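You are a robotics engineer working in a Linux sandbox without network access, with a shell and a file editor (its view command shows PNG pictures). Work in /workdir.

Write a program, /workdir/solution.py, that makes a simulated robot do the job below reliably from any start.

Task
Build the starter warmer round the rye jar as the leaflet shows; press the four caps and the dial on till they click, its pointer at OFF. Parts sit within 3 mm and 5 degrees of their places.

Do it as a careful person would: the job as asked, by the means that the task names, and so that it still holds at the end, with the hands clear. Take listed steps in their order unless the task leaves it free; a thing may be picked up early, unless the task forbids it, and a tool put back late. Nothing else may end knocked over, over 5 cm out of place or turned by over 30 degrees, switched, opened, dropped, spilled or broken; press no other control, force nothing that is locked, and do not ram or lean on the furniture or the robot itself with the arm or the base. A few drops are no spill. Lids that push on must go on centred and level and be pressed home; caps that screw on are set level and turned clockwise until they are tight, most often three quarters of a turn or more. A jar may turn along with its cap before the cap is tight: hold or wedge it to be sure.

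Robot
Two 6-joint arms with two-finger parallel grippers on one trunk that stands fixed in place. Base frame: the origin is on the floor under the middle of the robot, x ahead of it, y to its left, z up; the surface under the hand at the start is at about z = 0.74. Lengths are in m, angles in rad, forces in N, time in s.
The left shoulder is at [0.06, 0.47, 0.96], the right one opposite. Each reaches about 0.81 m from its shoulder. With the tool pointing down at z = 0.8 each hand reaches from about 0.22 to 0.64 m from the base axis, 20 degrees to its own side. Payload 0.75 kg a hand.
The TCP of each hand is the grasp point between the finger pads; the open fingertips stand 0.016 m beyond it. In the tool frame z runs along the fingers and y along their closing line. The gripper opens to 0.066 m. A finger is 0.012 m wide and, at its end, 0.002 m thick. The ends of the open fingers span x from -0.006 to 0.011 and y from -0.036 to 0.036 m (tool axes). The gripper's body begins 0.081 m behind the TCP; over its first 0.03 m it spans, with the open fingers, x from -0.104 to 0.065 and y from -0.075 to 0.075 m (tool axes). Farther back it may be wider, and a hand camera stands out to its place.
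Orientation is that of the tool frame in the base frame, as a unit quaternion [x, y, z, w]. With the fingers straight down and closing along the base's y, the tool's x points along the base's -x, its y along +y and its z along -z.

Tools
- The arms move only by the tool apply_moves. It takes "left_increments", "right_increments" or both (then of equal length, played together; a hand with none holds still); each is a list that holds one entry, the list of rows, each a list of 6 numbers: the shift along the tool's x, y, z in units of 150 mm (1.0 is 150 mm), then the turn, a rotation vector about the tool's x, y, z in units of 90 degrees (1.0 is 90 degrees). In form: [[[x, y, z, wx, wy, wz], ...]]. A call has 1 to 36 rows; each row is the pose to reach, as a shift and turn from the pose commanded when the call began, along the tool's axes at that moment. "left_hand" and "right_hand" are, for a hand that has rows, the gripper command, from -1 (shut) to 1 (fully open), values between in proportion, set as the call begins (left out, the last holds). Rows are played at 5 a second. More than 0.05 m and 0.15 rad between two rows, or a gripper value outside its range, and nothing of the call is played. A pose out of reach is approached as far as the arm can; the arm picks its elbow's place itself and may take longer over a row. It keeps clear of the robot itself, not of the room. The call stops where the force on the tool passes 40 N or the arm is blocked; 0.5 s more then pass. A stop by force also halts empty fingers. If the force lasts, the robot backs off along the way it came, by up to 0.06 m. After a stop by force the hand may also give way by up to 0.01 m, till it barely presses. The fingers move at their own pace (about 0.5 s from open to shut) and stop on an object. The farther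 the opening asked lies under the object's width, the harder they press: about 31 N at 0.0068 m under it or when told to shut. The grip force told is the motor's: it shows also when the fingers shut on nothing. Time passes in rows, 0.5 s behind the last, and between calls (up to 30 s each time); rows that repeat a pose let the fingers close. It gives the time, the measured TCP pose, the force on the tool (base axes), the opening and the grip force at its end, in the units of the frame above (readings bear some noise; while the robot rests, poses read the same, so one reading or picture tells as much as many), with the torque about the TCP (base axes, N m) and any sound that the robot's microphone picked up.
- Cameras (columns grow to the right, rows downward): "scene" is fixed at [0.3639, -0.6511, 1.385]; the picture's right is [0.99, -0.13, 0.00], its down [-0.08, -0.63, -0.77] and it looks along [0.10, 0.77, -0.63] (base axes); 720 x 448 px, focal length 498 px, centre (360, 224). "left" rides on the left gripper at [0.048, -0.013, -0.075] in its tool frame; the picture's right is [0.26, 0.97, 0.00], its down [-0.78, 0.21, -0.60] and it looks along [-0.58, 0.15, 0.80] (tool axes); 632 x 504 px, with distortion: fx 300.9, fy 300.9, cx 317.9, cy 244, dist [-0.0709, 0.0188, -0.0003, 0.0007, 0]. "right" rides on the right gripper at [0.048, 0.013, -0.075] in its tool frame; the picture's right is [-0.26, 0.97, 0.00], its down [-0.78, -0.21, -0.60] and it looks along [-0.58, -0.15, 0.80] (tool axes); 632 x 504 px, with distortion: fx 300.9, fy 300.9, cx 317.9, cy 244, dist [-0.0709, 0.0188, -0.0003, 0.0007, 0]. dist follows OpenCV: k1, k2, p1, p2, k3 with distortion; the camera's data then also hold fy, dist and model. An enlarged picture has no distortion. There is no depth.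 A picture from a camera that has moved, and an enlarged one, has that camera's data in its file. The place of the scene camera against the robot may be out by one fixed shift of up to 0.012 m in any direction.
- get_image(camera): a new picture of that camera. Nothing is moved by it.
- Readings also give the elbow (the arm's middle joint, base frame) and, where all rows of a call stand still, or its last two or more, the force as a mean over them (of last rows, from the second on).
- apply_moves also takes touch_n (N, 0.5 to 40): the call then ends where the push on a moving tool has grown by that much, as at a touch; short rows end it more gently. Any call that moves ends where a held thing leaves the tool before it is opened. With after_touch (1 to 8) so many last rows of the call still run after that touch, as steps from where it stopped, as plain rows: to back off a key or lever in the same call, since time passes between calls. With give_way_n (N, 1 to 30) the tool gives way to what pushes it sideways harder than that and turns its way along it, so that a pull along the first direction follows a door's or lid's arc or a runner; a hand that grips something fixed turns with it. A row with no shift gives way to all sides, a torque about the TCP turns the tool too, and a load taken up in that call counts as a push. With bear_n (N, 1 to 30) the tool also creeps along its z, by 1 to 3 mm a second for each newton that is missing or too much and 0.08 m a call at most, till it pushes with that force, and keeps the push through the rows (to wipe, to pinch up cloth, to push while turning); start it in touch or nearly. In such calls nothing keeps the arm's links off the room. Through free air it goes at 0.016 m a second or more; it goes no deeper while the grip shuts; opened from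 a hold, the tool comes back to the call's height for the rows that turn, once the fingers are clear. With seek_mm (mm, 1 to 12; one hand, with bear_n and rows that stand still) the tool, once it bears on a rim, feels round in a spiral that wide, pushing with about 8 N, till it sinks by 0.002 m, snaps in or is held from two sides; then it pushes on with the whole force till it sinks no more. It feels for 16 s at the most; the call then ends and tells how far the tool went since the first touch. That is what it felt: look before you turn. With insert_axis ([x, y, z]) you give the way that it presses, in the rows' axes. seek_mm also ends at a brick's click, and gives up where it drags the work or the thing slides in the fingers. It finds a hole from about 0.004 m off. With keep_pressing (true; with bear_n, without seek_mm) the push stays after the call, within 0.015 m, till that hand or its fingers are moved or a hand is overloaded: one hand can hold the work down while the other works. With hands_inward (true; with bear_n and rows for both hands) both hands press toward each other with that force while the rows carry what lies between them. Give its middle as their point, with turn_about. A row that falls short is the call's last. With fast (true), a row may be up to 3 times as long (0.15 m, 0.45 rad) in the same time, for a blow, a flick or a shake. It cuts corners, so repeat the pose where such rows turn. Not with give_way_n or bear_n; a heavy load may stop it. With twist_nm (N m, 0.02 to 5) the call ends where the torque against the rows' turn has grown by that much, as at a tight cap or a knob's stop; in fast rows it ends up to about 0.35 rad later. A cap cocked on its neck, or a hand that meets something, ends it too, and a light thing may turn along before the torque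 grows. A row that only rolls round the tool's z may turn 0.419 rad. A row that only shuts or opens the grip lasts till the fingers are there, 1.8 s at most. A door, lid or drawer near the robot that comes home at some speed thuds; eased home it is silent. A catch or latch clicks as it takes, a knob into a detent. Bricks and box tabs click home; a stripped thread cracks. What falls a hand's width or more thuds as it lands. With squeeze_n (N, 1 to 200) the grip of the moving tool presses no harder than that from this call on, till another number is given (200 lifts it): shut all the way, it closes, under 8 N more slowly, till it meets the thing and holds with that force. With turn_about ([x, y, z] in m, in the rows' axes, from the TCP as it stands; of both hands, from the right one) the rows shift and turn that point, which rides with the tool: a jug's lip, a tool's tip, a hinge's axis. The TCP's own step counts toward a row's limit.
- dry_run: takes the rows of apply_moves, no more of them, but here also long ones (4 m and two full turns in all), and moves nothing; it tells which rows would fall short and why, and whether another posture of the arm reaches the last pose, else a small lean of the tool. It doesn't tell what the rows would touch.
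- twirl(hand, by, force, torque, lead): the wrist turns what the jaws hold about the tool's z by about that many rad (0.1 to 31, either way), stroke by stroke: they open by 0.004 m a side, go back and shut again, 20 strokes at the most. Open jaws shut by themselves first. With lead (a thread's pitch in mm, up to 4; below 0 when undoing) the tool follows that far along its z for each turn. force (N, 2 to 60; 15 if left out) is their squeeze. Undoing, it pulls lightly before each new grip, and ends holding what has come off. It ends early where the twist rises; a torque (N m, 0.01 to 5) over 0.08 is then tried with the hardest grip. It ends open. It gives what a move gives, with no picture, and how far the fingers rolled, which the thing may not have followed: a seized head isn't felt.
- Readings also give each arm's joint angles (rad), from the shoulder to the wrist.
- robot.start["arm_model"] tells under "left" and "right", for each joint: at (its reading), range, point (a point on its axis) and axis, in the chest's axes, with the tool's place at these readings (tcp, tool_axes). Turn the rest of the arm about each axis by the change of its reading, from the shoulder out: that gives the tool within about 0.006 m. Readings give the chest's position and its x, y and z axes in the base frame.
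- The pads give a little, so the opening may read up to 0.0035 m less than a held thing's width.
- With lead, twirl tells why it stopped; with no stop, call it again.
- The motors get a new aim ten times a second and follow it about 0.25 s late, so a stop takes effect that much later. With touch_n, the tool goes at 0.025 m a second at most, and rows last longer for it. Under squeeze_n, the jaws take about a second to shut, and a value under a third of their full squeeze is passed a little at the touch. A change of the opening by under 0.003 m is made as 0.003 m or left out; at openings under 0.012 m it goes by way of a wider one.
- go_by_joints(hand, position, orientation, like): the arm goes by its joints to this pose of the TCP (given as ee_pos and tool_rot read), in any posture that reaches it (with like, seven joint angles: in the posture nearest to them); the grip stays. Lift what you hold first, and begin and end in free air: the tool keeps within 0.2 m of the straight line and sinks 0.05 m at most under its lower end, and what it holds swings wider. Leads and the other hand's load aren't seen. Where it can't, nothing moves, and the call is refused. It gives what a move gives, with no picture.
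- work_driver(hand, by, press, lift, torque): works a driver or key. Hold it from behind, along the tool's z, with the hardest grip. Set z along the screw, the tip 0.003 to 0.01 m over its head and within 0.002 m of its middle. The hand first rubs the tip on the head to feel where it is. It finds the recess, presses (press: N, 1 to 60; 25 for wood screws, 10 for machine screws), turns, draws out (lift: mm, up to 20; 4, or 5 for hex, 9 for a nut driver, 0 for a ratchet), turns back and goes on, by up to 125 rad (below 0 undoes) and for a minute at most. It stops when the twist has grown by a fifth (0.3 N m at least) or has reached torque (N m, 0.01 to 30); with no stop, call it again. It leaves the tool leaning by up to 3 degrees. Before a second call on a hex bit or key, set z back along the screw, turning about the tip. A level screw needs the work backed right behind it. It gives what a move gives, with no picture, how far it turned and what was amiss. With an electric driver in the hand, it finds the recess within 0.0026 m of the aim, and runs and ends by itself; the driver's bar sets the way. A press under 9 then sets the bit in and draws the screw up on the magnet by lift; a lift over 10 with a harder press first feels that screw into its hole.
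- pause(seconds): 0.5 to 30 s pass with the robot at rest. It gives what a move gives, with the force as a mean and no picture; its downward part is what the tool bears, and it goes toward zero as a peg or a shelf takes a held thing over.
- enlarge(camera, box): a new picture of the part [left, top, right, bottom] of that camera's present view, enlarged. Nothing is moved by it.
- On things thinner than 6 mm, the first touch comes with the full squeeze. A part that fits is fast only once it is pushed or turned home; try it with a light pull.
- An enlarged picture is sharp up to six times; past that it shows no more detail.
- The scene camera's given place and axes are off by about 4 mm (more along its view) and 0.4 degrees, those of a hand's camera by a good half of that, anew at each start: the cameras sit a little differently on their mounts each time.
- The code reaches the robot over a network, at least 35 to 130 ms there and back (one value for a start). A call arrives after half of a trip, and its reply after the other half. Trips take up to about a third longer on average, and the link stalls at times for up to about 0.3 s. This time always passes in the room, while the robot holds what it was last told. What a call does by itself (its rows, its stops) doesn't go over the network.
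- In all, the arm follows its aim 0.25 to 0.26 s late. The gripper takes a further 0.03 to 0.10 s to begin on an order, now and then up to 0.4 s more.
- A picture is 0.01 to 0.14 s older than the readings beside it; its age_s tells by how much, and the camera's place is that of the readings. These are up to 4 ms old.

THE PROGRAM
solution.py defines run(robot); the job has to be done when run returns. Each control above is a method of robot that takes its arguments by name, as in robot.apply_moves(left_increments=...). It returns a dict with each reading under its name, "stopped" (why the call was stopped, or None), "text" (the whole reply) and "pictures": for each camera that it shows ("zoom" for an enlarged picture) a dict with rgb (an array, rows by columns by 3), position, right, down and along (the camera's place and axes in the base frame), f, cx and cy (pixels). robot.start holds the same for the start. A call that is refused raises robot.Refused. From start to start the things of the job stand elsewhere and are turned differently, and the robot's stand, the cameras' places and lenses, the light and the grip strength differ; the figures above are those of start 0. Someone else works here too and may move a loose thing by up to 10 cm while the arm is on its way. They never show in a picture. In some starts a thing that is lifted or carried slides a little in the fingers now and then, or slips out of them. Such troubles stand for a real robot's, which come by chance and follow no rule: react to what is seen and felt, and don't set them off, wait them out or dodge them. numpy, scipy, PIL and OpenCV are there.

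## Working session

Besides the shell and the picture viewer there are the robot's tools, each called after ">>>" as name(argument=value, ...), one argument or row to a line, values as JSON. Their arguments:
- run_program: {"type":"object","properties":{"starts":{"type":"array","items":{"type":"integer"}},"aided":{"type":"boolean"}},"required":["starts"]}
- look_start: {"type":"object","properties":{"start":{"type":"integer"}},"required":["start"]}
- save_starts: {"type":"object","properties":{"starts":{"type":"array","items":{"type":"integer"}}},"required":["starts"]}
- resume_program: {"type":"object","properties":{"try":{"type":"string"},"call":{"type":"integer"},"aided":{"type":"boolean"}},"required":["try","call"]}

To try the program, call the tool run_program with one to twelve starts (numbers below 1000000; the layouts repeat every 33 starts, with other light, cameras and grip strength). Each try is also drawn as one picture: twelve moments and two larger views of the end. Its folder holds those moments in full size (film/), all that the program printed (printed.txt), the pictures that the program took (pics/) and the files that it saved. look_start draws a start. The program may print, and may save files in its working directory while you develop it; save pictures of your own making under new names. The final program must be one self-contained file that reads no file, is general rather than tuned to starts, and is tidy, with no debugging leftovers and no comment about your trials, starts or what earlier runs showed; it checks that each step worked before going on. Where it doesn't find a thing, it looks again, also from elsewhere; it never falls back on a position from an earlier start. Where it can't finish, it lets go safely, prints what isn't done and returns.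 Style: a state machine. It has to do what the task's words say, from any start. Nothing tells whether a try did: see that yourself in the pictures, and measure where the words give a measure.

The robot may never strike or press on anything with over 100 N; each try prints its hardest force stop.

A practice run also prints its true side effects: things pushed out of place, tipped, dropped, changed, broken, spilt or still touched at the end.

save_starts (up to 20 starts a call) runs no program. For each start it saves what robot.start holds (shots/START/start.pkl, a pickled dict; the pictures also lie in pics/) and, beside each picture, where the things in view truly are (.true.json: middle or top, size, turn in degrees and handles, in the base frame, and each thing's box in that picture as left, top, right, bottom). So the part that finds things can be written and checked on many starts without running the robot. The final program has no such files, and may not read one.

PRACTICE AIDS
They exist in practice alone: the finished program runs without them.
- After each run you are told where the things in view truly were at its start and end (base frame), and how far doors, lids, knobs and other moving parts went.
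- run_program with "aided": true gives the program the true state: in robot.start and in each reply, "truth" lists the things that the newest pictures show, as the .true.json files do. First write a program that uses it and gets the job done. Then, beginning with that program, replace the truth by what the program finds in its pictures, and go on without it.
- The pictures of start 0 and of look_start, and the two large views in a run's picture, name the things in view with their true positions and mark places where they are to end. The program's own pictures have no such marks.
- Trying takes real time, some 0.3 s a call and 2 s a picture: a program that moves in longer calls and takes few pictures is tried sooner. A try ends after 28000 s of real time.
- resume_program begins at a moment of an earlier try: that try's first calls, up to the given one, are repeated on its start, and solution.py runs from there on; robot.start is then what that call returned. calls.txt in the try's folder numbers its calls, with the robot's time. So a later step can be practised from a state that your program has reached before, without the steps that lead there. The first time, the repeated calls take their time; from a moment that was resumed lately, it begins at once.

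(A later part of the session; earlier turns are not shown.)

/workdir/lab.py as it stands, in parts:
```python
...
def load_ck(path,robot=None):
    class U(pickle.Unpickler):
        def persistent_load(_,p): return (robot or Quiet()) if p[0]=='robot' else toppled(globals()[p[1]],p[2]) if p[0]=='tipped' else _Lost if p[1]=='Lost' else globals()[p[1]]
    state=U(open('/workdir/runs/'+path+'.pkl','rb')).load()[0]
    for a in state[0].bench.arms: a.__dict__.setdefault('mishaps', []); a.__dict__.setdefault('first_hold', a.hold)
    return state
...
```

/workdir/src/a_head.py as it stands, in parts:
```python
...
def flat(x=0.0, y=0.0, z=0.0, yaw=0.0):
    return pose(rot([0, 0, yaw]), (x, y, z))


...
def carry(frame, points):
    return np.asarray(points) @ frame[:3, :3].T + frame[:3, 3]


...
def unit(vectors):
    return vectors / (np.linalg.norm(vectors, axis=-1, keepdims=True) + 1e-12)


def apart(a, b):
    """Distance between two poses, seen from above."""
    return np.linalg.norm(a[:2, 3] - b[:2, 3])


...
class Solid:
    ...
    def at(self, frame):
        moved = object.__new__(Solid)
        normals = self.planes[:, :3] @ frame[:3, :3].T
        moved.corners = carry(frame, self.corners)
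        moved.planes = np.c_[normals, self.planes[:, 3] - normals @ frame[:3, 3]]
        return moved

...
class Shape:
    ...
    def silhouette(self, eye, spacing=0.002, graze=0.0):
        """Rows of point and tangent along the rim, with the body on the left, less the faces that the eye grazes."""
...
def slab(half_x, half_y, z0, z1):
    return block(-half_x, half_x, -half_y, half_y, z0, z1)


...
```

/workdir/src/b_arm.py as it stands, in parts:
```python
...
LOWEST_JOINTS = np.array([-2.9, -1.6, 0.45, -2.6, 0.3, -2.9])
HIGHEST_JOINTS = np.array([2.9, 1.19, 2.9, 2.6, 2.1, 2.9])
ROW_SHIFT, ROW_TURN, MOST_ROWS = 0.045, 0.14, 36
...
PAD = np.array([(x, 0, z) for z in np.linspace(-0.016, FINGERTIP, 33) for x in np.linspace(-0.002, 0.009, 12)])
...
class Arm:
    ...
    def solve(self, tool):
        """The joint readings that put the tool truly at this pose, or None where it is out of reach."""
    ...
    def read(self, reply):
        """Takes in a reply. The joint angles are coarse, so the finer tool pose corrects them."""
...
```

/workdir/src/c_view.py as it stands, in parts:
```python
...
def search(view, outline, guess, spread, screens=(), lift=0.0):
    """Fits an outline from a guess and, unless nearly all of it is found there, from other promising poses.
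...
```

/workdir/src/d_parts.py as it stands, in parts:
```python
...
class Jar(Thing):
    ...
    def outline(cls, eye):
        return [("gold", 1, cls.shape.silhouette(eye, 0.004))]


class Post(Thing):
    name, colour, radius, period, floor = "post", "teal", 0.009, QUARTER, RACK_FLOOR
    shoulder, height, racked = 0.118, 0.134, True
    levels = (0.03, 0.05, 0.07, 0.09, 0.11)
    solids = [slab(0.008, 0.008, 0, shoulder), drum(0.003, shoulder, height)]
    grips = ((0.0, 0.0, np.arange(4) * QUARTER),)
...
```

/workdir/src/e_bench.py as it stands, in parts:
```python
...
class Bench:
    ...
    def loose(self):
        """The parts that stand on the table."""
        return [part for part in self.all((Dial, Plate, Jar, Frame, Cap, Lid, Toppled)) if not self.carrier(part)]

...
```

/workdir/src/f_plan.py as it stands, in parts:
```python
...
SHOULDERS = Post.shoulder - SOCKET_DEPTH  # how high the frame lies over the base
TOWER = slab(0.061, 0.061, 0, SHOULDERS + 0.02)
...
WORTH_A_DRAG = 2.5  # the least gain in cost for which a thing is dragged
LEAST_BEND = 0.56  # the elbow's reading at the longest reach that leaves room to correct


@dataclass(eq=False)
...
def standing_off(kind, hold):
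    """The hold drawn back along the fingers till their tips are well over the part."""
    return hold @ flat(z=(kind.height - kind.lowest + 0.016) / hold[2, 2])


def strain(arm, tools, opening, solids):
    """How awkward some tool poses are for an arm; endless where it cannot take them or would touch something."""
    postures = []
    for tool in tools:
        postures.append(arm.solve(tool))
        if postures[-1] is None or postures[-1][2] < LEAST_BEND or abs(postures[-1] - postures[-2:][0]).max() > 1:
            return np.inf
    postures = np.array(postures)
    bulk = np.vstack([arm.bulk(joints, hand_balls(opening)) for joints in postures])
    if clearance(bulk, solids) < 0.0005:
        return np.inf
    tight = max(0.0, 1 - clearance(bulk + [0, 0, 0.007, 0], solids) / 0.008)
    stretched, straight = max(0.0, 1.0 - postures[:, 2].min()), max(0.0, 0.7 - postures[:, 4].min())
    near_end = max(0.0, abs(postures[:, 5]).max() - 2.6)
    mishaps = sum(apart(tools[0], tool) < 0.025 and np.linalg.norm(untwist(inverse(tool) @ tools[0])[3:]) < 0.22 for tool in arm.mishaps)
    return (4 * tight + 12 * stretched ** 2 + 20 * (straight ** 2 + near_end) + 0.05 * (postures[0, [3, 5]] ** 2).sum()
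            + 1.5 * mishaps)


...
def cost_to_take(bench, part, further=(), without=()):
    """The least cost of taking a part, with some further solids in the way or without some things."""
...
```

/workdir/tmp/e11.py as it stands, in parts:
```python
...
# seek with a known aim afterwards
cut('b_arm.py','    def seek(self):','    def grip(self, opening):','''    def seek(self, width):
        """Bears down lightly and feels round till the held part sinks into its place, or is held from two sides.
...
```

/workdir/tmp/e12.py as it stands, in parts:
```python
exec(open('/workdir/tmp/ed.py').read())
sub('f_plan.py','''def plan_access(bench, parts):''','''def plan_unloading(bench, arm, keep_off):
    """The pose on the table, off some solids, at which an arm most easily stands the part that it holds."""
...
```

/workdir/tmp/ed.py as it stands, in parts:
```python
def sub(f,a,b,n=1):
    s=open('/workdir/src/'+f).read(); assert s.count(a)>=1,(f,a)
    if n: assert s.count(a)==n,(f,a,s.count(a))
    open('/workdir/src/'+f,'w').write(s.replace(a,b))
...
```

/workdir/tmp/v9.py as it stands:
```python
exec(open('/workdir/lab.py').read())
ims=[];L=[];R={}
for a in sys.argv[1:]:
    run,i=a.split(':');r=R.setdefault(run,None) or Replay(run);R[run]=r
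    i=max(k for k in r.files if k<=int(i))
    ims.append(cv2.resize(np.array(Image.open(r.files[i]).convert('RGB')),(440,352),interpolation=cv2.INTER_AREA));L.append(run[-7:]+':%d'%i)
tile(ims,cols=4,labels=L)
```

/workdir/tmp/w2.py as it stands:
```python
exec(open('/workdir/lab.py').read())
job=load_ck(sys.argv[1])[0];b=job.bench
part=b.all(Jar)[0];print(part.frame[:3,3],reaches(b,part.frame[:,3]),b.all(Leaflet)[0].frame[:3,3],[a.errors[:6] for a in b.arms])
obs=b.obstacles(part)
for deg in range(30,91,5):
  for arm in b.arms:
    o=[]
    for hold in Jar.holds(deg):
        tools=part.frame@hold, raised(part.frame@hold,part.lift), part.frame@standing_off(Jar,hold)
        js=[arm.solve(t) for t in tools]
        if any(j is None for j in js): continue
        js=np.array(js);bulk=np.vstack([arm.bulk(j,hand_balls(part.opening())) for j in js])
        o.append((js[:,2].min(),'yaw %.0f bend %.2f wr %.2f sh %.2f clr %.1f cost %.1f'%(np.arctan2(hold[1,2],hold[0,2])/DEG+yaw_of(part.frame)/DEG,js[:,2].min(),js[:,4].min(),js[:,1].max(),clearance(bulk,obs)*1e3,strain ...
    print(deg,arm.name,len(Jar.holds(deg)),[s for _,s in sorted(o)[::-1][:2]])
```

```bash
cd /workdir; grep -n "" runs/042_start29/trace.txt | cut -c1-330 | grep -A52 "pick jar right tilt 60" | cut -d: -f2- | grep -v "^@.*arrange"; python3 - <<'E'
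import pickle
s=pickle.load(open('/workdir/shots/0/start.pkl','rb'))
m=s['arm_model']['left']
print([ (j['range']) for j in m['joints']] if 'joints' in m else m)
E
grep -n "def holds\|lowest" src/d_parts.py | cut -c1-150
```

```text
pick jar right tilt 60 cost 9.1 [ 0.672 -0.056] -> [ 0.4   -0.048] 120
   sight jar [-0.6  0.7 -0.1  0.2 -1.5 -4.9] 1.0 56
   glide -9.9,-3.1,5/3 -7.8,-1.3,5/4 -5.3,-0.4,7/2 -3.8,0.4,6/4 -1.7,-0.8,6/4 -1.1,-0.0,6/3 -0.6,-0.1,5/4 0.5,0.3,6/3 0.7,0.3,6/2 0.2,-1.5,2/3 0.5,-0.1,2/4 -0.2,-0.6,-1/3
   sight jar [-0.2 -0.4  0.4  1.  -1.5  0.5] 0.89 50
   grip [   1.6   -0.2    0.9 -111.7  -19.3   18.6] 51.7
Setback: the right arm cannot reach [ 0.673 -0.057  0.82 ].
@524 704s recover
   hold [  0.3   1.1   0.   10.5   0.1 -75.5] 0.84 32
@578 762s choose
pick jar right tilt 50 cost 8.8 [ 0.672 -0.054] -> [ 0.4   -0.048] 90
   glide -1.1,-0.6,9/0 -0.1,0.1,10/1 0.9,0.3,11/1 1.7,-0.2,11/1 2.1,0.4,13/1 -2.3,0.0,9/-1 1.1,1.2,14/1 -2.6,0.8,12/-1 -0.3,0.6,13/-2 -0.1,1.0,13/1 0.8,-0.0,14/0 2.1,0.5,16/0 -0.1,0.4,5/-2 0.2,1.5,6/-1 2.2,1.4,9/-0 2.2,0.7,10/1 3.0,-0.4,20/0 2.3,1.1,22/1 0.3,0.7,19/3 0.8,0.8,19/1 -0.0,0.2,16/1 -0.2,1.0,13/1 0.4,1.2,14/2 0.3,
   sight jar [ -1.5  -0.3   0.4   0.6  -1.4 -10.1] 0.98 55
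Setback: the jar is in the way of the fingers.
@585 775s recover
@593 785s choose
pick jar right tilt 50 cost 9.8 [ 0.67  -0.055] -> [ 0.4   -0.048] 90
   glide -7.0,-4.7,10/2 -4.5,-3.1,13/3 -1.0,-1.3,17/2
   sight jar [ 0.4  0.4  0.2  0.1 -1.3  0.9] 0.95 53
   glide -4.6,-5.6,10/3 -2.2,-2.7,14/2 -0.6,-1.8,15/3 0.2,0.3,15/2 -0.1,0.6,14/2 -0.4,0.9,13/2 -0.4,0.7,11/2 -0.3,0.5,10/1 -0.2,0.1,9/2 -0.6,-0.6,4/3 -0.4,-0.7,3/3 -0.1,-0.6,-1/3
   sight jar [-0.3  0.6 -0.3  0.4 -1.1  5.3] 0.66 37
   grip [  0.6  -0.9  -0.5  33.8 -53.6  -4.5] 52.0
   hold [ 0.8 -0.2 -0.4 -5.3 -6.6 28.3] 0.97 38
@647 844s choose
pick jar left tilt 15 cost 1.2 [ 0.399 -0.047] -> [0.38  0.067] 13
   glide 0.4,-0.1,8/-1 0.6,0.3,8/-1 0.8,0.6,7/-1 0.8,0.9,7/-2 0.3,0.8,6/0 0.2,0.9,5/-0 -0.4,0.5,3/0 -1.3,0.5,1/1 -0.6,0.2,-0/1 1.5,1.3,9/0 2.1,1.7,8/0 2.8,1.1,8/-0 0.8,0.8,6/0 1.3,0.1,6/-1 -0.7,-1.2,5/-0 -1.8,-1.0,4/0 0.7,0.5,2/-1 0.7,0.7,2/-0 0.5,0.7,2/-1 0.4,0.5,2/0 0.1,0.5,2/0 0.2,0.6,2/2 0.3,0.6,2/2 0.2,0.7,2/3 0.2,0.8,2
   sight jar [-0.6 -0.3 -1.   0.6  0.6  3. ] 0.93 52
   glide -0.8,3.9,7/2 -1.4,2.9,7/1 -0.7,1.5,8/2 -0.8,0.9,8/0 0.3,-0.5,8/1 0.1,-0.2,6/0 0.1,-0.3,6/0 0.2,-0.6,6/2 0.8,-1.6,6/2 -1.0,1.2,1/1 -0.7,0.3,1/0 -0.1,-0.3,-1/0
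   sight jar [ 0.1 -0.  -1.3  0.1  1.3 -0.6] 0.91 51
   grip [ -0.1  -0.3   0.7  -2.9 -15.4  -0.7] 53.0
   hold [ 0.1  0.1 -0.1  2.7  1.4 -1.3] 0.98 40
   base [-0.7  0.7 -0.5 -0.9  0.3 -0.1] 0.84 77 4
   glide 1.7,-1.4,10/-1 0.5,-0.5,8/0 0.9,-1.0,8/0 0.8,-1.0,6/0 -0.2,-0.2,3/-1 -0.1,-0.2,2/-0 0.1,-0.5,1/1 0.3,0.4,-1/1
   hold [ 0.   0.1 -0.   2.2  0.5 -0.3] 0.98 40
   base [ 0.3  0.2 -1.  -0.1 -0.2 -0.8] 0.84 70 4
   glide 0.5,1.2,4/1 0.5,1.3,4/1 1.0,1.1,4/1 0.8,0.2,4/0 0.3,-0.0,3/0 -0.1,-0.9,3/-0 -0.6,-1.0,2/-0 -0.2,0.7,1/0 -0.7,1.2,0/-1 1.0,-0.5,5/-2 1.4,-1.4,4/-1 1.0,-0.1,2/-1 -0.5,0.7,2/-2 -0.7,0.9,2/-1 -0.1,-0.0,2/-1 0.6,-0.7,2/0 -0.2,-1.3,1/-2 0.5,-0.3,1/-1 0.5,-0.2,1/-2 0.4,-0.3,1/-0 1.1,-0.8,1/1 1.1,0.7,-1/-1
   hold [ 0.   0.1  0.   5.6 -0.1  1.5] 0.9 37
   base [ 0.   0.  -0.9 -0.  -0.   0.5] 0.75 62 4
   glide 0.7,-0.1,6/1 0.8,-0.3,5/2 0.6,-0.2,3/0 0.1,0.2,2/-0 0.3,0.3,-0/2
   base [-0.3 -0.  -0.5 -0.8  0.1  0.6] 0.89 85 4
   check [-0.2 -0.3 -0.2  0.6  0.   0. ] 0.93 52
@713 907s choose
pick post left tilt 10 cost 0.8 [0.588 0.34 ] -> [0.429 0.015] -86
   sight post rack [-0.4  2.3  1.4  0.6 -0.8 -1. ] 0.98 65
   sight post [-0.  -0.   0.6 -1.7 -0.8  3.1] 0.9 27
   glide -3.8,-1.5,10/0 -2.3,-0.5,9/0 0.9,-0.0,10/2 0.8,0.1,9/1 -0.8,0.6,7/2 -0.8,0.7,7/-1 -0.5,0.5,8/0 0.7,0.1,8/2 0.8,0.2,7/1 1.1,0.1,7/2 0.5,0.3,5/1 -0.6,0.0,3/2 -0.9,0.0,2/0 -1.3,0.2,-0/0
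   sight post rack [ 0.2  0.   0.5 -0.1 -0.1 -0.1] 0.97 34
   sight post [-0.  -0.  -1.2 -0.3  0.4  2.4] 0.6 18
   grip [ 1.  -0.1 -1.7  0.8 -7.7 -2.7] 15.100000000000001
   hold [-0.8 -0.2  0.5 -0.7  5.6 18.1] 0.88 99
   base [ 0.3 -0.4 -0.8 -1.2 -0.2  0.2] 0.9 43 4
   hold [  0.2  -0.2  -0.2  -5.  -13.4  15. ] 0.88 100
{'at': [0.69272, 0.0754, 0.0, 1.39557, 0.0, 1.68354, 0.69185], 'range': [[-3.05433, 3.05433], [-1.81514, 1.22173], [0.0, 0.0], [0.03491, 3.10669], [-3.05433, 3.05433], [-1.8326, 2.19911], [-3.05433, 3.05433]], 'point': [[0.06, 0.47, -0.048], [0.06, 0.47, 0.0], [0.06, 0.47, 0.0], [0.1231, 0.4177, 0.2947], [0.2762, 0.2906, 0.3146], [0.3528, 0.227, 0.3246], [0.3517, 0.2279, 0.2199]], 'axis': [[0.0, 0.0, -1.0], [0.6387, 0.7695, 0.0], [0.0, 0.0, 0.0], [0.6387, 0.7695, 0.0], [-0.7656, 0.6355, -0.0998], [0.6387, 0.7695, 0.0], [0.0098, -0.0081, 0.9999]], 'slides': [False, False, False, False, False, False, False], 'tcp': [0.3509, 0.2286, 0.1249], 'tool_axes': [[-1.0, 0.0002, 0.009], [0.0002, 1.0, 0.0081], [-0.009, 0.0081, -0.9999]]}
20:    lowest = 0.0025  # how far down the fingertips go on it
68:    def holds(cls, degrees):
74:                hold[2, 3] = cls.lowest - carry(hold, PAD)[:, 2].min()
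132:    width, spare, lowest, height, tilts = 0.01, 0.011, -0.006, 0.0, (-20, 35)
189:    least, hint, width, lowest, clicks = 0.6, 0.1, 0.026, 0.004, True
213:    least, width, lowest, leeway = 0.8, 0.058, 0.004, 0.0022
224:    least, width, lowest, tilts, leeway, heavy = 0.6, 0.054, 0.054, (-20, 60), 0.0018, True
239:    least, width, spare, lowest, tilts, lift = 0.4, 0.016, 0.012, 0.075, (-25, 10), 0.028
261:    width, spare, lowest, tilts, lift = 0.003, 0.011, 0.062, (-25, 15), 0.028
287:    width, lowest, tilts = 0.023, 0.0015, (-20, 35)
305:    width, lowest, sturdy, clicks = 0.018, 0.0035, False, True
319:    width, lowest, stray = 0.02, 0.014, Frame.stray
352:        lowest = max(height / 2 - 0.005, kind.lowest)
```

```bash
cd /workdir; python3 - <<'E'
exec(open('/workdir/tmp/ed.py').read())
sub('b_arm.py','HIGHEST_JOINTS = np.array([2.9, 1.19,','HIGHEST_JOINTS = np.array([2.9, 1.212,')
sub('f_plan.py','''LEAST_BEND = 0.56  # the elbow's reading at the longest reach that leaves room to correct
''','''LEAST_BEND = 0.56  # the elbow's reading at the longest reach that leaves room to correct
MOST_DROOP = 1.195  # the same for the shoulder
''')
sub('f_plan.py','''    return hold @ flat(z=(kind.height - kind.lowest + 0.016) / hold[2, 2])''','''    return hold @ flat(z=(kind.height + 0.016 - carry(hold, PAD)[:, 2].min()) / hold[2, 2])''')
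sub('f_plan.py','''        postures.append(arm.solve(tool))
        if postures[-1] is None or postures[-1][2] < LEAST_BEND or abs(postures[-1] - postures[-2:][0]).max() > 1:
            return np.inf
''','''        joints = arm.solve(tool)
        postures.append(joints)
        if joints is None or joints[1] > MOST_DROOP or joints[2] < LEAST_BEND or abs(joints - postures[-2:][0]).max() > 1:
            return np.inf
''')
sub('d_parts.py','''        return [("gold", 1, cls.shape.silhouette(eye, 0.004))]
''','''        return [("gold", 1, cls.shape.silhouette(eye, 0.004))]

    @classmethod
    def holds(cls, degrees):
        """A hand that has to stretch for it takes its lid with the very fingertips."""
        gain = 0.008 * (degrees >= 40)
        return [flat(*-gain * unit(hold[:2, 2]), gain) @ hold for hold in super().holds(degrees)]
''')
E
cat tmp/ed.py; python3 tmp/w2.py 042_start25/ck_443 | grep -v "\[\]"; python3 exp/t_arr.py 042_start25/ck_65 2>&1 | tail -3
```

```text
def sub(f,a,b,n=1):
    s=open('/workdir/src/'+f).read(); assert s.count(a)>=1,(f,a)
    if n: assert s.count(a)==n,(f,a,s.count(a))
    open('/workdir/src/'+f,'w').write(s.replace(a,b))
def cut(f,start,end,new):
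    s=open('/workdir/src/'+f).read(); assert s.count(start)==1,(f,start,s.count(start)); i=s.index(start); j=s.index(end,i+1) if end else len(s)
    open('/workdir/src/'+f,'w').write(s[:i]+new+s[j:])
[0.648 0.014 0.74 ] [np.float64(0.7441742356391073), np.float64(0.7613719301505236)] [0.718 0.052 0.74 ] [array([-0.001,  0.001, -0.   ,  0.018, -0.023, -0.032]), array([ 0.002, -0.002, -0.004, -0.015, -0.002,  0.031])]
45 left 24 ['yaw -42 bend 0.55 wr 0.51 sh 1.20 clr 30.0 cost inf']
50 left 24 ['yaw -42 bend 0.72 wr 0.33 sh 1.13 clr 26.4 cost 3.7', 'yaw -27 bend 0.69 wr 0.40 sh 1.15 clr 30.0 cost 3.1']
55 left 24 ['yaw -57 bend 0.70 wr 0.46 sh 1.17 clr 13.8 cost 2.3']
60 left 24 ['yaw -57 bend 0.79 wr 0.44 sh 1.15 clr 1.7 cost 2.0', 'yaw -12 bend 0.67 wr 0.58 sh 1.21 clr 30.0 cost inf']
65 left 24 ['yaw -57 bend 0.85 wr 0.43 sh 1.15 clr -10.5 cost inf', 'yaw -12 bend 0.74 wr 0.56 sh 1.21 clr 30.0 cost inf']
70 left 24 ['yaw -27 bend 0.98 wr 0.30 sh 1.12 clr 6.8 cost 5.9', 'yaw -57 bend 0.89 wr 0.45 sh 1.16 clr -11.3 cost inf']
75 left 24 ['yaw -57 bend 0.91 wr 0.51 sh 1.18 clr -20.7 cost inf']
042_start25/ck_65 [pane rack l t-0 36mm 10deg] (Fra r2) (Dia l2) (Cap r1) (Cap r1) [base l t35 137mm -98deg] [base l t-0 19mm 9deg] Dia:l1 Pla:l0 (Jar l8) Jar:r0 Pos:l1 Pos:l0 Pos:l0 Pos:l0 Pan:l1 Pan:l1 Pan:l1 Pan:l1 Fra:r0 Cap:r0 Cap:r0 Cap:r4 Cap:r2 Lid:r1 [0.512 0.582] [36, 0] 32s
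```

```bash
cd /workdir; python3 tmp/k2.py heat post pane top lid | cut -c1-200; grep -h "^pick dial" runs/04[2]*/trace.txt runs/03[56]*/trace.txt | awk '{print $5}' | sort -n | uniq -c | tr '\n' ' '; cat exp/r_part.py; sed -n 255,383p src/d_parts.py
```

```text
== heat
56 plain downs [-1.9, -1.5, -1.3, -0.8, -0.8, -0.8, -0.7, -0.7, -0.7, -0.6, -0.6, -0.6, -0.6, -0.5, -0.5, -0.5, -0.5, -0.5, -0.5, -0.5, -0.4, -0.4, -0.4, -0.4, -0.3, -0.3, -0.3, -0.3, -0.3, -0.2, -0.2
== post
031_start19 -0 seek@1.4,-1.7,20/11 1.9 -3. -1.2 | down -1.2 | check 0.4 -0.1 0.8 2.9
031_start34 -0 seek@0.4,-0.6,21/9 -0.9 -2.6 -0.9 | down -0.9 | check -0.6 -0. 1.3 4.
031_start4 -0 seek@1.6,-2.1,21/14 1.9 -2.7 0.2 | down 0.2 | check -0.8 0. -0.2 0.6
031_start4 -0 seek@0.5,-0.7,19/11 1.1 -2.4 -1.5 | down -1.5 | check -0.3 0.2 0.6 2.5
031_start42 5 seek@0.5,-0.6,21/9 1.2 -2.8 -0.8 | down -0.8 | check 0.1 0.5 -0. 0.5
031_start42 -0 seek@0.6,-2.0,21/10 0.7 -2.1 -0.5 | down -0.5 | check 0.2 0.3 -0.2 1.9
031_start42 -0 seek@-0.2,-0.9,22/13 0.4 -2. 0.8 | down 0.8 | check 0.3 0.4 0.1 4.8
031_start5 -0 seek@1.0,-1.2,21/9 1.3 -4. -0.5 | down -0.5 | check 0.1 0.4 0.2 2.
031_start6 -0 seek@-0.3,1.1,22/9 -0.1 -0. 0.3 | down 0.3 | check -0.4 -0.9 1. 0.4
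032_start38 10 seek@0.7,-0.6,20/8 1.5 -3. -1.9 | down -1.9 | check -0.2 1.1 0.3 0.3
032_start38 -0 seek@0.4,0.3,21/8 0.9 -1.2 0. | down 0.0 | check 0.2 0.5 0.4 3.2
032_start39 -0 seek@0.2,-0.9,20/9 0.8 -2.3 -1.2 | down -1.2 | check -0. -0.8 0.8 1.5
032_start39 -0 seek@0.3,-0.6,20/9 2.5 -3.3 -2.2 | down -2.2 | check 4.6 -2.8 -0.3 0.1 | Setback: the post does not sit right.
032_start39 10 seek@-1.3,0.2,22/10 0.6 -2.4 0.6 | down 0.6 | check 0.2 -1.4 -0.2 1.3
032_start40 -0 seek@1.1,-0.9,22/9 1.3 -1.6 -0. | down -0.0 | check -0.6 -0.2 0.7 1.3
032_start41 -5 seek@0.1,-0.8,20/10 -1.2 0.1 -1.1 | down -1.1 | check 0.5 -0.5 0.5 3.7
032_start43 -0 seek@0.5,-0.3,21/8 0.9 -0.7 -0.4 | down -0.4 | check 0.2 -1.1 0.3 1.3
032_start45 5 seek@0.6,-0.8,21/11 1. -4.5 -0.4 | down -0.4 | check -0.1 0.5 0.3 0.4
032_start45 10 seek@0.7,-1.0,20/9 0.5 -2.1 -1.1 | down -1.1 | check -0.2 1.3 0.8 3.6
032_start46 10 seek@1.2,-0.7,20/8 -1.5 -3.5 -0.6 | down -0.6 | check 1.1 -0.3 0.1 0.4
032_start46 -0 seek@0.3,-0.5,22/8 1.3 -1.8 0.2 | down 0.2 | check 0.1 -0.7 1.1 1.9
032_start48 5 seek@0.2,-0.0,21/11 0.9 -1.7 -0.2 | down -0.2 | check -0.3 0.8 0.3 0.7
035_start71 -10 seek@1.0,-0.6,21/9 -1.9 3.5 -0.6 | down -0.5 | check -0.3 -0.1 0.4 1.8
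035_start71 -0 seek@1.6,-0.4,22/12 1.1 -1.6 0.3 | down 0.3 | check -0.1 0.4 -0.3 0.5
035_start73 -0 seek@0.1,-1.2,21/11 -1.6 -1.2 -0.5 | down -0.5 | check -0.2 -0.7 1.1 1.1
035_start74 -0 seek@0.2,-0.1,21/8 -0.6 -1.6 -0.9 | down -0.9 | check 0.5 -1.9 -0.5 1.7
035_start76 -0 seek@0.1,0.1,21/8 0. 0.1 -0.3 | down -0.3 | check 0.2 -0.5 -0.5 1.3
035_start85 -0 seek@-0.2,-0.1,20/9 0.4 -1.9 -0.8 | down -0.8 | check 0.5 0. -0.2 1.
036_start103 -0 seek@1.0,-0.5,20/12 -0.4 -4. -2.6 | down -2.6 | Setback: the base is not where it was.
036_start105 10 seek@1.6,-1.9,20/10 1.9 -4.1 -1.8 | down -1.8 | check 0.4 -1. -0.7 0.7
036_start108 -0 seek@0.8,-0.6,20/10 1.3 -2.4 -0.9 | down -0.9 | check -0.3 0.6 0.3 1.2
036_start112 10 seek@1.8,-1.4,21/11 -2.2 -5.1 0. | down -0.0 | check 0.9 -0.2 0.1 2.1
036_start112 -0 seek@0.4,0.2,21/10 0.8 -1. -0.6 | down -0.6 | check 0.2 -0.8 0.4 1.
036_start82 5 seek@-0.3,-0.7,24/8 -0.6 -3.2 1. | down 1.0 | check 0.3 -1.4 -1.2 1.
036_start83 -0 seek@0.2,-0.2,20/10 0.6 -1.9 -1.2 | down -1.3 | check -0.1 0.7 -0. 1.4
036_start83 -0 seek@0.5,-0.7,21/12 4. -6.7 -2.5 | down -2.5 | check -0.4 1.1 0.7 4.8
036_start99 -0 seek@0.5,-1.0,21/10 0.2 -2. -0.6 | down -0.6 | check 0.7 -0.2 -0.5 1.
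042_start23 -0 seek@0.0,0.4,21/9 1. -1.9 -0.4 | down -0.4 | check 0.2 0.5 -0. 2.3
042_start27 -0 seek@-0.5,0.1,22/13 0.8 -2.5 0.6 | down 0.6 | check 0. 0.5 0.1 4.8
042_start30 -0 seek@0.1,-0.7,20/13 0.9 -2.1 -1.2 | down -1.2 | check 0.1 0.4 -0.2 0.7
217 plain downs [-2.  -1.5 -1.  -0.1  1.1]
== pane
215 plain downs [ -3.1  -2.1  -1.5  -0.2 105.2]
== top
032_start44 5 seek@0.4,1.3,19/10 4.2 5.5 18.5 | down 18.5 | seek@-0.3,0.5,17/13 15. -1.3 9.7 | seek@-0.3,0.5,17/13 20.8 5.6 11.7 | down 11.7 | seek@3.6,0.7,5/12 6. 4.3 3.7 | seek@3.6,0.7,5/12 10.4 12.
53 plain downs [-2.2, -2.1, -2.1, -2.0, -2.0, -2.0, -1.8, -1.7, -1.7, -1.7, -1.6, -1.6, -1.6, -1.6, -1.6, -1.5, -1.5, -1.4, -1.4, -1.3, -1.3, -1.3, -1.2, -1.2, -1.2, -1.1, -1.1, -1.1, -1.0, -1.0, -0.9
== lid
0 plain downs []
      1 -20       5 -15       9 -10       7 -5      11 -0       5 5       8 10       3 15       2 25       3 35 LIMIT=6
def dev_run(robot):
    job,name=robot.restore();job.troubles=(Setback,robot.Refused)
    real=Logged.state;n=[int(open('/workdir/steps.txt').read())]
    def state(s,job,st):
        n[0]-=st.__name__=='choose'
        if n[0]<0: raise EOFError
        real(s,job,st)
    Logged.state=state
    try: job.run(getattr(job,name))
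    except EOFError: pass
    def outline(cls, eye):
        """The outer edges of the prongs' tops, and the rim of those faces that show their colour."""
        sides, tops = cls.shape.silhouette(eye, 0.003, graze=0.02), square(0.0079, cls.shoulder, 0.0007, 0.0007)
        tops = tops[(abs(tops[:, :2]).min(1) > 0.0044) & ~cls.solids[1].hides(eye, tops[:, :3], 0.0005)]
        return [("teal", 1, np.vstack([tops, sides[sides[:, 2] < cls.shoulder - MM]]))]


class Pane(Thing):
    """Its face lies along x and z."""
    name, radius, period, floor, height, racked = "pane", 0.0455, np.pi, RACK_FLOOR, 0.096, True
    solids = [slab(0.0455, 0.0015, 0, height)]
    grips = ((0.0, 0.0, (0, np.pi)),)
    width, spare, lowest, tilts, lift = 0.003, 0.011, 0.062, (-25, 15), 0.028
    crown, stance = 0.085, (0.001, 0.0005, 0.001, 0.05, 0.004, 0.02)
    play, stray = (0.0015, 0.0005, 0.004, 0.01, 0.01, 0.01), (0.001, 0.004, 0.003, 0.004, 0.004, 0.05)
    sure, leeway, sturdy = 0.45, 0.0045, False

    @classmethod
    def outline(cls, eye):
        """The strip of its top edge with the nearer bevel, and the faint rim of its face."""
        end, top, face, bevel = cls.radius, cls.height, 0.0015, 0.0023
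        bend = end - bevel
        lines = [((x, -face, z), (x, face, z), 5) for x, z in ((-bend, top), (bend, top), (end, top - bevel))]
        for y in (-face, face):
            lines += [((-bend, y, top), (0.015, y, top), 12), ((0.015, y, top), (bend, y, top), 12),
                      ((bend, y, top), (end, y, top - bevel), 3)]
        y = face if abs(eye[0]) < end else -face
        lines += [((end, y, top - 0.005), (end, y, 0.06), 14), ((end, y, 0.06), (end, y, 0.003), 12),
                  ((bend, face, 0), (-bend, face, 0), 14)]
        mirror = np.r_[np.copysign(1, eye[:2]), 1]
        return [("glass", 0, np.vstack([segment(a * mirror, b * mirror, count) for a, b, count in lines]))]


class Frame(Thing):
    name, colour, radius, height, period = "top frame", "white", 0.087, 0.008, QUARTER
    levels = (height,)
    solids = [block(0.038, 0.061, -0.061, 0.061, 0, 0.008).at(flat(yaw=k * QUARTER)) for k in range(4)]
    grips = [(0.0495 * np.cos(a), 0.0495 * np.sin(a), (a + QUARTER, a - QUARTER)) for a in np.arange(4) * QUARTER]
    width, lowest, tilts = 0.023, 0.0015, (-20, 35)
    sure, sturdy, stray = 0.5, False, (0.004, 0.004, 0.003, 0.03, 0.03, 0.2)

    @classmethod
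    def pattern(cls, x, y):
        out = np.maximum(abs(x), abs(y))
        return 1.0 * (out > 0.038) * (out < 0.061), 1.0 * (out < 0.07)

    @classmethod
    def outline(cls, eye):
        return [("blue", 1, square(0.0606, cls.height, 0.008, 0.004)),
                ("blue", -1, np.vstack([square(0.0384, cls.height, 0.003, 0.004)]
                                       + [arc(0.0038, cls.height, 10, x, y) for x, y in CORNERS]))]


class Cap(Thing):
    name, colour, radius, height = "cap", "black", 0.009, 0.013
    levels = (0.002, 0.011)
    width, lowest, sturdy, clicks = 0.018, 0.0035, False, True
    solids = [drum(radius, 0, height)]
    shape = Shape(lathe((radius, 0), (radius, height - 1.2 * MM), (radius - 1.2 * MM, height)))

    @classmethod
    def rim(cls, eye):
        return [("red", -1, cls.shape.silhouette(eye))]

    outline = rim


class Lid(Thing):
    name, colour, radius, height, period = "lid", "teal", 0.057, 0.03, QUARTER
    levels = (0.009,)
    width, lowest, stray = 0.02, 0.014, Frame.stray
    solids = [slab(0.043, 0.043, 0, 0.01), drum(0.01, 0.01, height)]
    shape = Shape(np.vstack([lathe((0.0118, 0.0058), (0.0118, 0.008), (0.011, 0.009), facets=32) + (x, y, 0)
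                             for x, y in 0.62 * CORNERS]))

    @classmethod
    def pattern(cls, x, y):
        beyond = np.hypot(np.maximum(abs(x) - 0.031, 0), np.maximum(abs(y) - 0.031, 0)) - 0.012
        return 1.0 * (beyond < 0), 1.0 * (beyond < 0.012)

    @classmethod
    def outline(cls, eye):
        return [("teal", 1, cls.shape.silhouette(eye, 0.003))]


class Toppled(Thing):
    """The dial or a cap that lies on its side, with its top toward x, or stands on its head."""
    grips, tilts = ((0.0, 0.0, (0, np.pi)),), (-45, 50)


def resting(kind, tip):
    """The pose of a round part that is tipped about y and touches the table, its middle over the origin."""
    height = kind.radius * abs(np.sin(tip)) + kind.height / 2 * abs(np.cos(tip))
    return pose(rot([0, tip, 0]), height * UP) @ flat(z=-kind.height / 2)


@lru_cache(maxsize=None)
def toppled(kind, angle):
    """The kind of thing that a round part is once it has tipped over by a quarter or half a turn."""
    class Tipped(Toppled):
        name, upright, tip, attitude, width = "toppled " + kind.name, kind, angle, resting(kind, angle), kind.width
        solids = [kind.solids[0].at(attitude)]
        height = solids[0].corners[:, 2].max()
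        lowest = max(height / 2 - 0.005, kind.lowest)
        outline = staticmethod(joined((kind.rim, attitude, ())))

    return Tipped


def end_over_end(kind, frame, view):
    """Above 0 if a view shows the hole in a part's top, or none in its foot; below 0 if it shows the opposite."""
    toward = unit(view.eye - carry(frame, kind.height / 2 * UP)) @ frame[:3, 2]
    rings = carry(frame, [arc(radius, kind.height * (toward > 0))[:, :3] for radius in (0.002, 0.0063)])
    middle, rest = np.median(sample(view.feature("red"), view.pixels(rings)), 1)
    return (0.8 - middle / (rest + 1)) * toward * (abs(toward) > 0.2)


def brightest(views, grid, feature, z, most=np.inf):
    """The brightest that any of the views shows at each cell, and which cells they show."""
    images, shown = zip(*[grid.seen(view, cv2.GaussianBlur(view.feature(feature), (0, 0), view.focal / 400), z)
                          for view in views])
    return np.minimum(np.max(np.multiply(images, shown), 0), most), np.any(shown, 0)


def candidates(kind, views, area, count, others=()):
    """The places in an area (x from, to, y from, to) that look most like a kind of thing, off the other solids."""
    grid = Grid(*area, np.clip(kind.radius / 40, 0.0015, 0.004))
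    image, shown = kind.mosaic(views, grid)
    yaws = kind.yaws()
```

```bash
cd /workdir; t(){ echo "=== $1"; grep -B$3 -A$4 -m1 "$2" runs/042_start$1/trace.txt | grep -v "^@.*arrange" | sed -E 's/^(   glide) .{120,}(.{90})$/\1 ...\2/' | cut -c1-170; }; t 27 "cap is not in its place" 18 3; t 23 "in the way of the fingers" 4 16; t 21 "base is not where" 12 5; t 29 "base is not where" 8 4; t 20 "does not sit" 6 3
```

```text
=== 27
   base [-1.   0.1 -2.9 -0.2 -0.4  1.9] 0.88 50 1
   glide 0.7,-0.1,15/2 1.0,0.5,14/2 -0.5,-1.0,11/0 -0.4,-0.8,9/6 0.2,0.1,9/4 0.5,0.7,9/8
   down 7.1 [2.2 3.  7.9]
   glide 0.6,1.5,3/0 -0.8,-0.2,3/-2 0.4,0.3,3/-1 1.2,1.1,3/2 0.5,0.2,1/-0 0.4,0.0,1/1 0.4,0.1,1/1 0.7,0.5,1/2 -0.2,-0.7,-2/1
   hold [-0.2 -0.4  0.2  3.5  2.3 -0.6] 1.0 19
   base [-0.   0.4 -3.  -0.3 -0.1 -3. ] 0.89 50 1
   glide -0.2,0.2,16/1 0.0,0.7,15/2 -0.4,0.4,13/1 -0.3,0.1,12/2 -0.1,0.3,12/2 -0.1,0.2,12/1 0.1,-0.4,10/1 0.0,-0.3,9/2 0.5,0.2,9/6 0.8,0.3,9/7 1.3,1.0,9/11
   down 6.6 [ 3.8  5.3 10.8]
   glide 0.8,-0.1,6/2 0.6,-0.4,4/2 0.6,0.3,3/1 -0.5,-1.0,2/-1 -0.7,-0.8,2/0 -0.6,-0.6,2/0 -0.4,1.4,2/0 -0.5,1.2,2/0 -0.8,0.7,1/-0 0.1,0.9,-0/1
   hold [ 0.1 -0.3 -0.2  2.8 -0.6 -0.5] 0.84 16
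   base [ 3.  -3.2  3.5  0.6  0.6 -1.7] 0.88 49 1
   glide -2.7,1.5,11/0 -1.8,1.1,11/0 -0.8,1.2,10/2 -0.5,-0.1,7/1 -0.6,-0.3,5/1 -0.2,0.0,5/1 -0.1,0.2,5/2 0.5,1.1,5/1 1.1,0.5,3/2 1.3,0.8,3/6 1.8,1.4,2/6 1.5,0.9,2/7 2.2,1
   down 0.5 [-0.8  0.1  9.9]
   bear 10 [ 0.3  1.9 15.3] [-1.7 -0.9  0.1]
   bear 15 [ 3.   3.1 20.2] [-2.5 -2.3 -0.1]
   [1041 1120.1s] heard: thud
   base [-2.   2.3 -1.2  0.2 -0.1  5.4] 0.75 48 1
   check [ 0.2 -0.4 -0.3  0.3  0.   0. ] 0.02 1
Setback: the cap is not in its place.
@1043 1120s recover
   inspect cap 1.4 1.5707963267948966 [436.9  -2.7] -74.6
=== 23
   bear 10 [-2.7 -3.8  8.5] [-1.4 -3.6 -1.1]
@1114 1270s choose
pick cap right tilt 30 cost 7.4 [ 0.277 -0.071] -> [0.292 0.123] -35
   sight cap [ 0.3  2.4 -2.3 -0.6  0.2  9. ] 0.97 60
Setback: the cap is in the way of the fingers.
@1122 1303s recover
   glide 1.1,-2.5,11/2 0.7,-1.6,11/3 1.4,-0.7,10/6 1.4,-0.6,10/9
   inspect cap 1.1 0.0 [277.7 -69.5] 3.5
@1133 1321s choose
Setback: the cap cannot be brought to its place.
@1133 1321s recover
   inspect cap 1.1 0.0 [277.7 -69.4] 3.3
@1141 1359s choose
Setback: the cap cannot be brought to its place.
@1141 1359s recover
   inspect cap 1.1 0.0 [277.9 -69.6] 2.9
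@1149 1393s choose
Setback: the cap cannot be brought to its place.
=== 21
   [1113 1229.8s] stopped in row 1 (right hand): the held thing left the tool; the commanded pose is now the measured one
Setback: the right arm was stopped: stopped in row 1 (right hand): the held thing left the tool; the commanded pose is now the measured one.
@1113 1230s recover
@1120 1239s choose
pick top frame right tilt -20 cost 2.8 [ 0.479 -0.244] -> [0.394 0.09 ] -95
   sight top frame [-0.6 -0.2 -0.8 -1.3 -1.6 -0.6] 0.91 89
   glide 3.3,2.3,15/1 3.4,2.3,15/1 1.8,1.6,15/2 -0.2,1.0,13/1 -1.0,0.5,11/1 -0.5,0.5,10/1 -0.5,0.3,10/1 -0.2,0.2,9/1 -0.1,0.1,8/2 0.1,0.0,6/1 0.1,0.0,6/1 -0.3,-1.1,4/2 1.
   sight top frame [-0.1 -0.  -1.  -2.6 -1.5  1.1] 0.91 86
   grip [-0.8 -0.8  0.4 -0.5 26.1  7.7] 21.1
   hold [  0.2  -0.3   0.1  -8.1 -10.7  -5. ] 0.8 49
   base unseen 0.21 18
Setback: the base is not where it was.
@1144 1266s recover
   hold [-1.6  0.   6.7 22.8  3.6  9.6] 0.94 61
@1169 1296s choose
pick top frame right tilt -20 cost 2.8 [ 0.481 -0.245] -> [0.394 0.09 ] 175
=== 29
   sight pane rack [-0.5  0.2 -2.4 -1.8 -0.6 -0.3] 0.8 85
   sight pane [-0.3  0.  -2.6 -5.8 -1.2 -3.4] 0.79 37
   grip [-1.1  0.6 -0.2 12.6  6.5 13.6] 1.9
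   hold [ 0.3  0.1 -0.6  1.6  4.   3.4] 0.78 58
   base [-0.   0.7 -0.7  1.5  0.   5.4] 0.42 157 4
   glide 0.1,-0.0,10/1 -0.7,0.6,7/0 -0.2,0.4,3/-0 -0.9,0.7,2/1 -0.9,0.9,2/0 0.0,-0.4,1/2 0.1,-0.1,-0/1
   hold [-0.1  0.  -0.5  0.7  1.3  3. ] 0.82 61
   base unseen 0.34 128
Setback: the base is not where it was.
@1183 1386s recover
   hold [0.4 0.2 1.5 2.9 2.8 4.3] 0.49 36
@1263 1467s choose
=== 20
   base [ 0.2  0.  -0.4 -0.1 -0.1 -1.7] 0.77 65 4
   hold [-0.1 -0.3  0.2 -4.2 -6.1  2.7] 0.98 40
   base [-0.1  0.2 -0.2 -0.1 -0.2 -0.8] 0.82 70 4
   glide 0.3,-1.6,4/-2 -0.4,-1.1,4/-3 -0.5,-1.0,4/-4 -0.0,0.6,5/-2 -0.2,1.0,2/-2 -0.8,-0.9,-0/-0
   base [ 0.1 -0.  -0.3 -0.2  0.   0.2] 0.8 74 4
   check [ 1.3 -1.5 -0.3  0.7  0.   0. ] 0.81 44
Setback: the jar does not sit right.
@366 506s recover
@366 506s choose
```

```bash
cd /workdir; grep -v "^   " runs/042_start23/trace.txt | grep -v "^@" | cut -c1-110 | tr '\n' ';' | sed 's/pick //g; s/cost //g; s/  */ /g' | cut -c1-2600; echo; grep -B30 -m1 "cap is not in its place" runs/042_start27/trace.txt | grep -v glide | head -9 | cut -c1-150; python3 tmp/v9.py 042_start23:1121 042_start23:1133 042_start27:985 042_start27:1002 042_start27:1024 042_start27:1042 042_start21:1144 042_start29:1183
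```

```text
dial right tilt 5 1.0 [ 0.425 -0.025] -> [ 0.516 -0.232] -15;Setback: the dial is not where it was.;dial right tilt -0 0.9 [ 0.378 -0.047] -> [ 0.42 -0.264] -15;cap right tilt -0 1.0 [0.318 0.007] -> [ 0.288 -0.124] -45;drag base left tilt -10 [0.513 0.087] -> [0.381 0.071] 61;drag base left tilt -0 [0.381 0.071] -> [0.337 0.071] 28;dial right tilt -0 0.0 [ 0.421 -0.264] -> [ 0.362 -0.028] 6;heat plate left tilt -5 0.4 [0.327 0.35 ] -> [0.337 0.068] -21;jar right tilt 45 6.4 [ 0.63 -0.021] -> [0.452 0.028] 60;jar left tilt 10 0.5 [0.452 0.029] -> [0.337 0.069] -6;post left tilt 5 0.2 [0.553 0.343] -> [0.382 0.014] -92;post left tilt -0 0.0 [0.501 0.347] -> [0.282 0.024] -92;post left tilt -0 0.0 [0.451 0.35 ] -> [0.391 0.114] -1;post left tilt 5 0.1 [0.601 0.34 ] -> [0.292 0.123] -92;pane left tilt 5 0.8 [0.45 0.235] -> [0.331 0.019] 84;pane left tilt 5 0.8 [0.491 0.233] -> [0.387 0.064] -4;pane left tilt -5 0.6 [0.536 0.232] -> [0.287 0.073] -4;pane left tilt -10 1.1 [0.581 0.231] -> [0.341 0.118] -94;top frame right tilt -5 0.6 [ 0.396 -0.146] -> [0.337 0.068] 75;cap right tilt 10 0.7 [ 0.289 -0.123] -> [0.381 0.014] -80;cap right tilt -0 0.2 [ 0.296 -0.176] -> [0.281 0.024] 9;cap right tilt 30 5.3 [ 0.319 -0.278] -> [0.391 0.113] -66;cap right tilt 30 7.4 [ 0.277 -0.071] -> [0.292 0.123] -35;Setback: the cap is in the way of the fingers.;Setback: the cap cannot be brought to its place.;Setback: the cap cannot be brought to its place.;Setback: the cap cannot be brought to its place.;cap right tilt 35 10.8 [ 0.278 -0.07 ] -> [0.292 0.123] -31;lid right tilt 15 1.6 [ 0.569 -0.136] -> [0.338 0.071] 2;The warmer is built.;

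   base [ 0.  -0.1 -0.8 -0.5  1.4 -1.7] 0.87 90 4
   check [-0.9 -0.6 -2.2 16.2  0.   2.6] 0.85 64
@952 1040s choose
pick cap right tilt 5 cost 0.2 [ 0.304 -0.156] -> [ 0.375 -0.025] 61
   sight cap [-0.9 -1.9 -2.5 -0.1 -0.7 -5.2] 1.0 60
   sight cap [ 0.5 -0.  -2.5  0.1 -0.1 -6.2] 0.77 46
   grip [ 0.4 -0.  -0.4  8.8  3.  -3.5] 17.2
   hold [ 0.  -0.3  1.5  0.9 -0.1 -0.6] 1.0 19
   base [ 0.1 -0.  -1.5  0.1 -0.   1.9] 0.67 40 1
```

View /workdir/tmp/a.png

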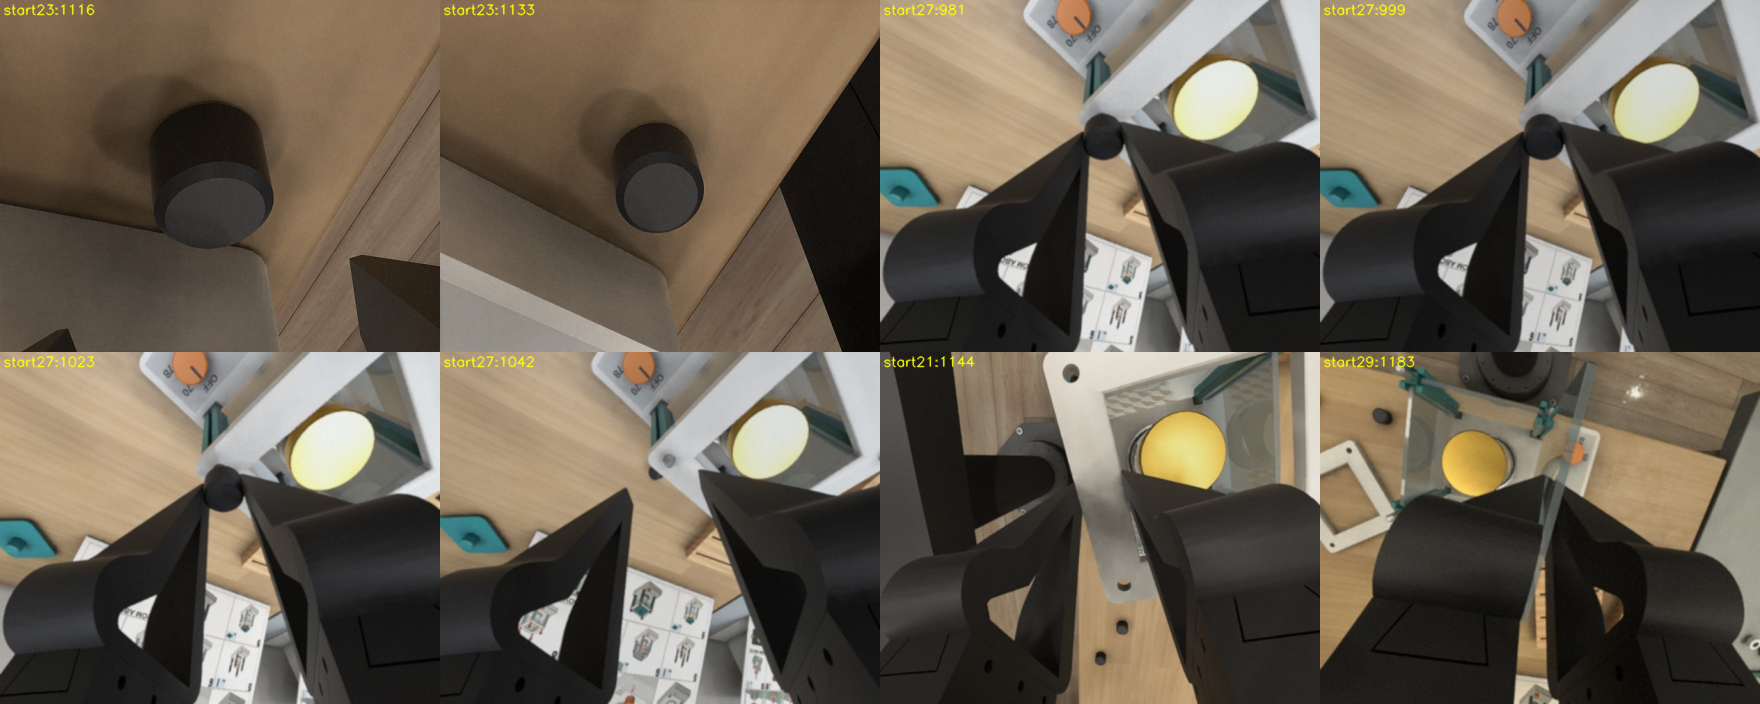

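```bash
cd /workdir; cat > tmp/w3.py <<'E'
exec(open('/workdir/lab.py').read())
import glob,re
for d in sorted(glob.glob('/workdir/runs/042_start*')+glob.glob('/workdir/runs/03[56]_start*')):
    m=re.search(r'@(\d+) \S+ choose',open(d+'/trace.txt').read())
    if not m: continue
    job=load_ck(d.split('/')[-1]+'/ck_'+m.group(1))[0];b=job.bench;o=[]
    for p in b.loose():
        if isinstance(p,(Frame,Cap,Lid)) and apart(p.frame,b.base.frame)<0.2:
            fat=slab(0.069,0.069,0,SHOULDERS+0.028)
            c=[cost_to_take(b,p),cost_to_take(b,p,[TOWER.at(b.base.frame)]),cost_to_take(b,p,[fat.at(b.base.frame)])]
            if c[2]>c[0]+.7 or c[2]>2.5: o.append('%s %.0f %.1f/%.1f/%.1f'%(p.name,apart(p.frame,b.base.frame)*1e3,*c))
    if o: print(d.split('/')[-1],o,flush=True)
E
timeout 500 python3 tmp/w3.py; grep -h "^pick cap" runs/042*/trace.txt runs/03[56]*/trace.txt | awk '{print $5}' | sort -n | uniq -c | tr '\n' ' '
```

```text
035_start66 ['cap 147 0.0/0.4/0.7', 'cap 113 0.0/1.4/2.7']
035_start73 ['cap 172 0.2/2.2/5.3']
035_start74 ['cap 159 0.0/0.4/0.8']
035_start76 ['cap 164 0.1/1.1/1.9']
035_start85 ['cap 126 0.0/1.3/2.1']
036_start103 ['cap 172 0.5/2.6/4.4']
036_start112 ['cap 129 0.0/0.7/1.2']
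036_start80 ['cap 168 0.5/1.1/1.8']
036_start82 ['cap 111 0.0/2.0/3.3']
036_start84 ['cap 135 0.0/0.4/0.7']
036_start99 ['cap 147 0.0/0.4/0.7', 'cap 113 0.0/1.4/2.7']
042_start23 ['cap 152 7.4/7.4/7.4']
      7 -20       3 -15       5 -10      28 -5      59 -0      18 5      23 10      13 15      17 20      15 25      10 30       2 35 
```

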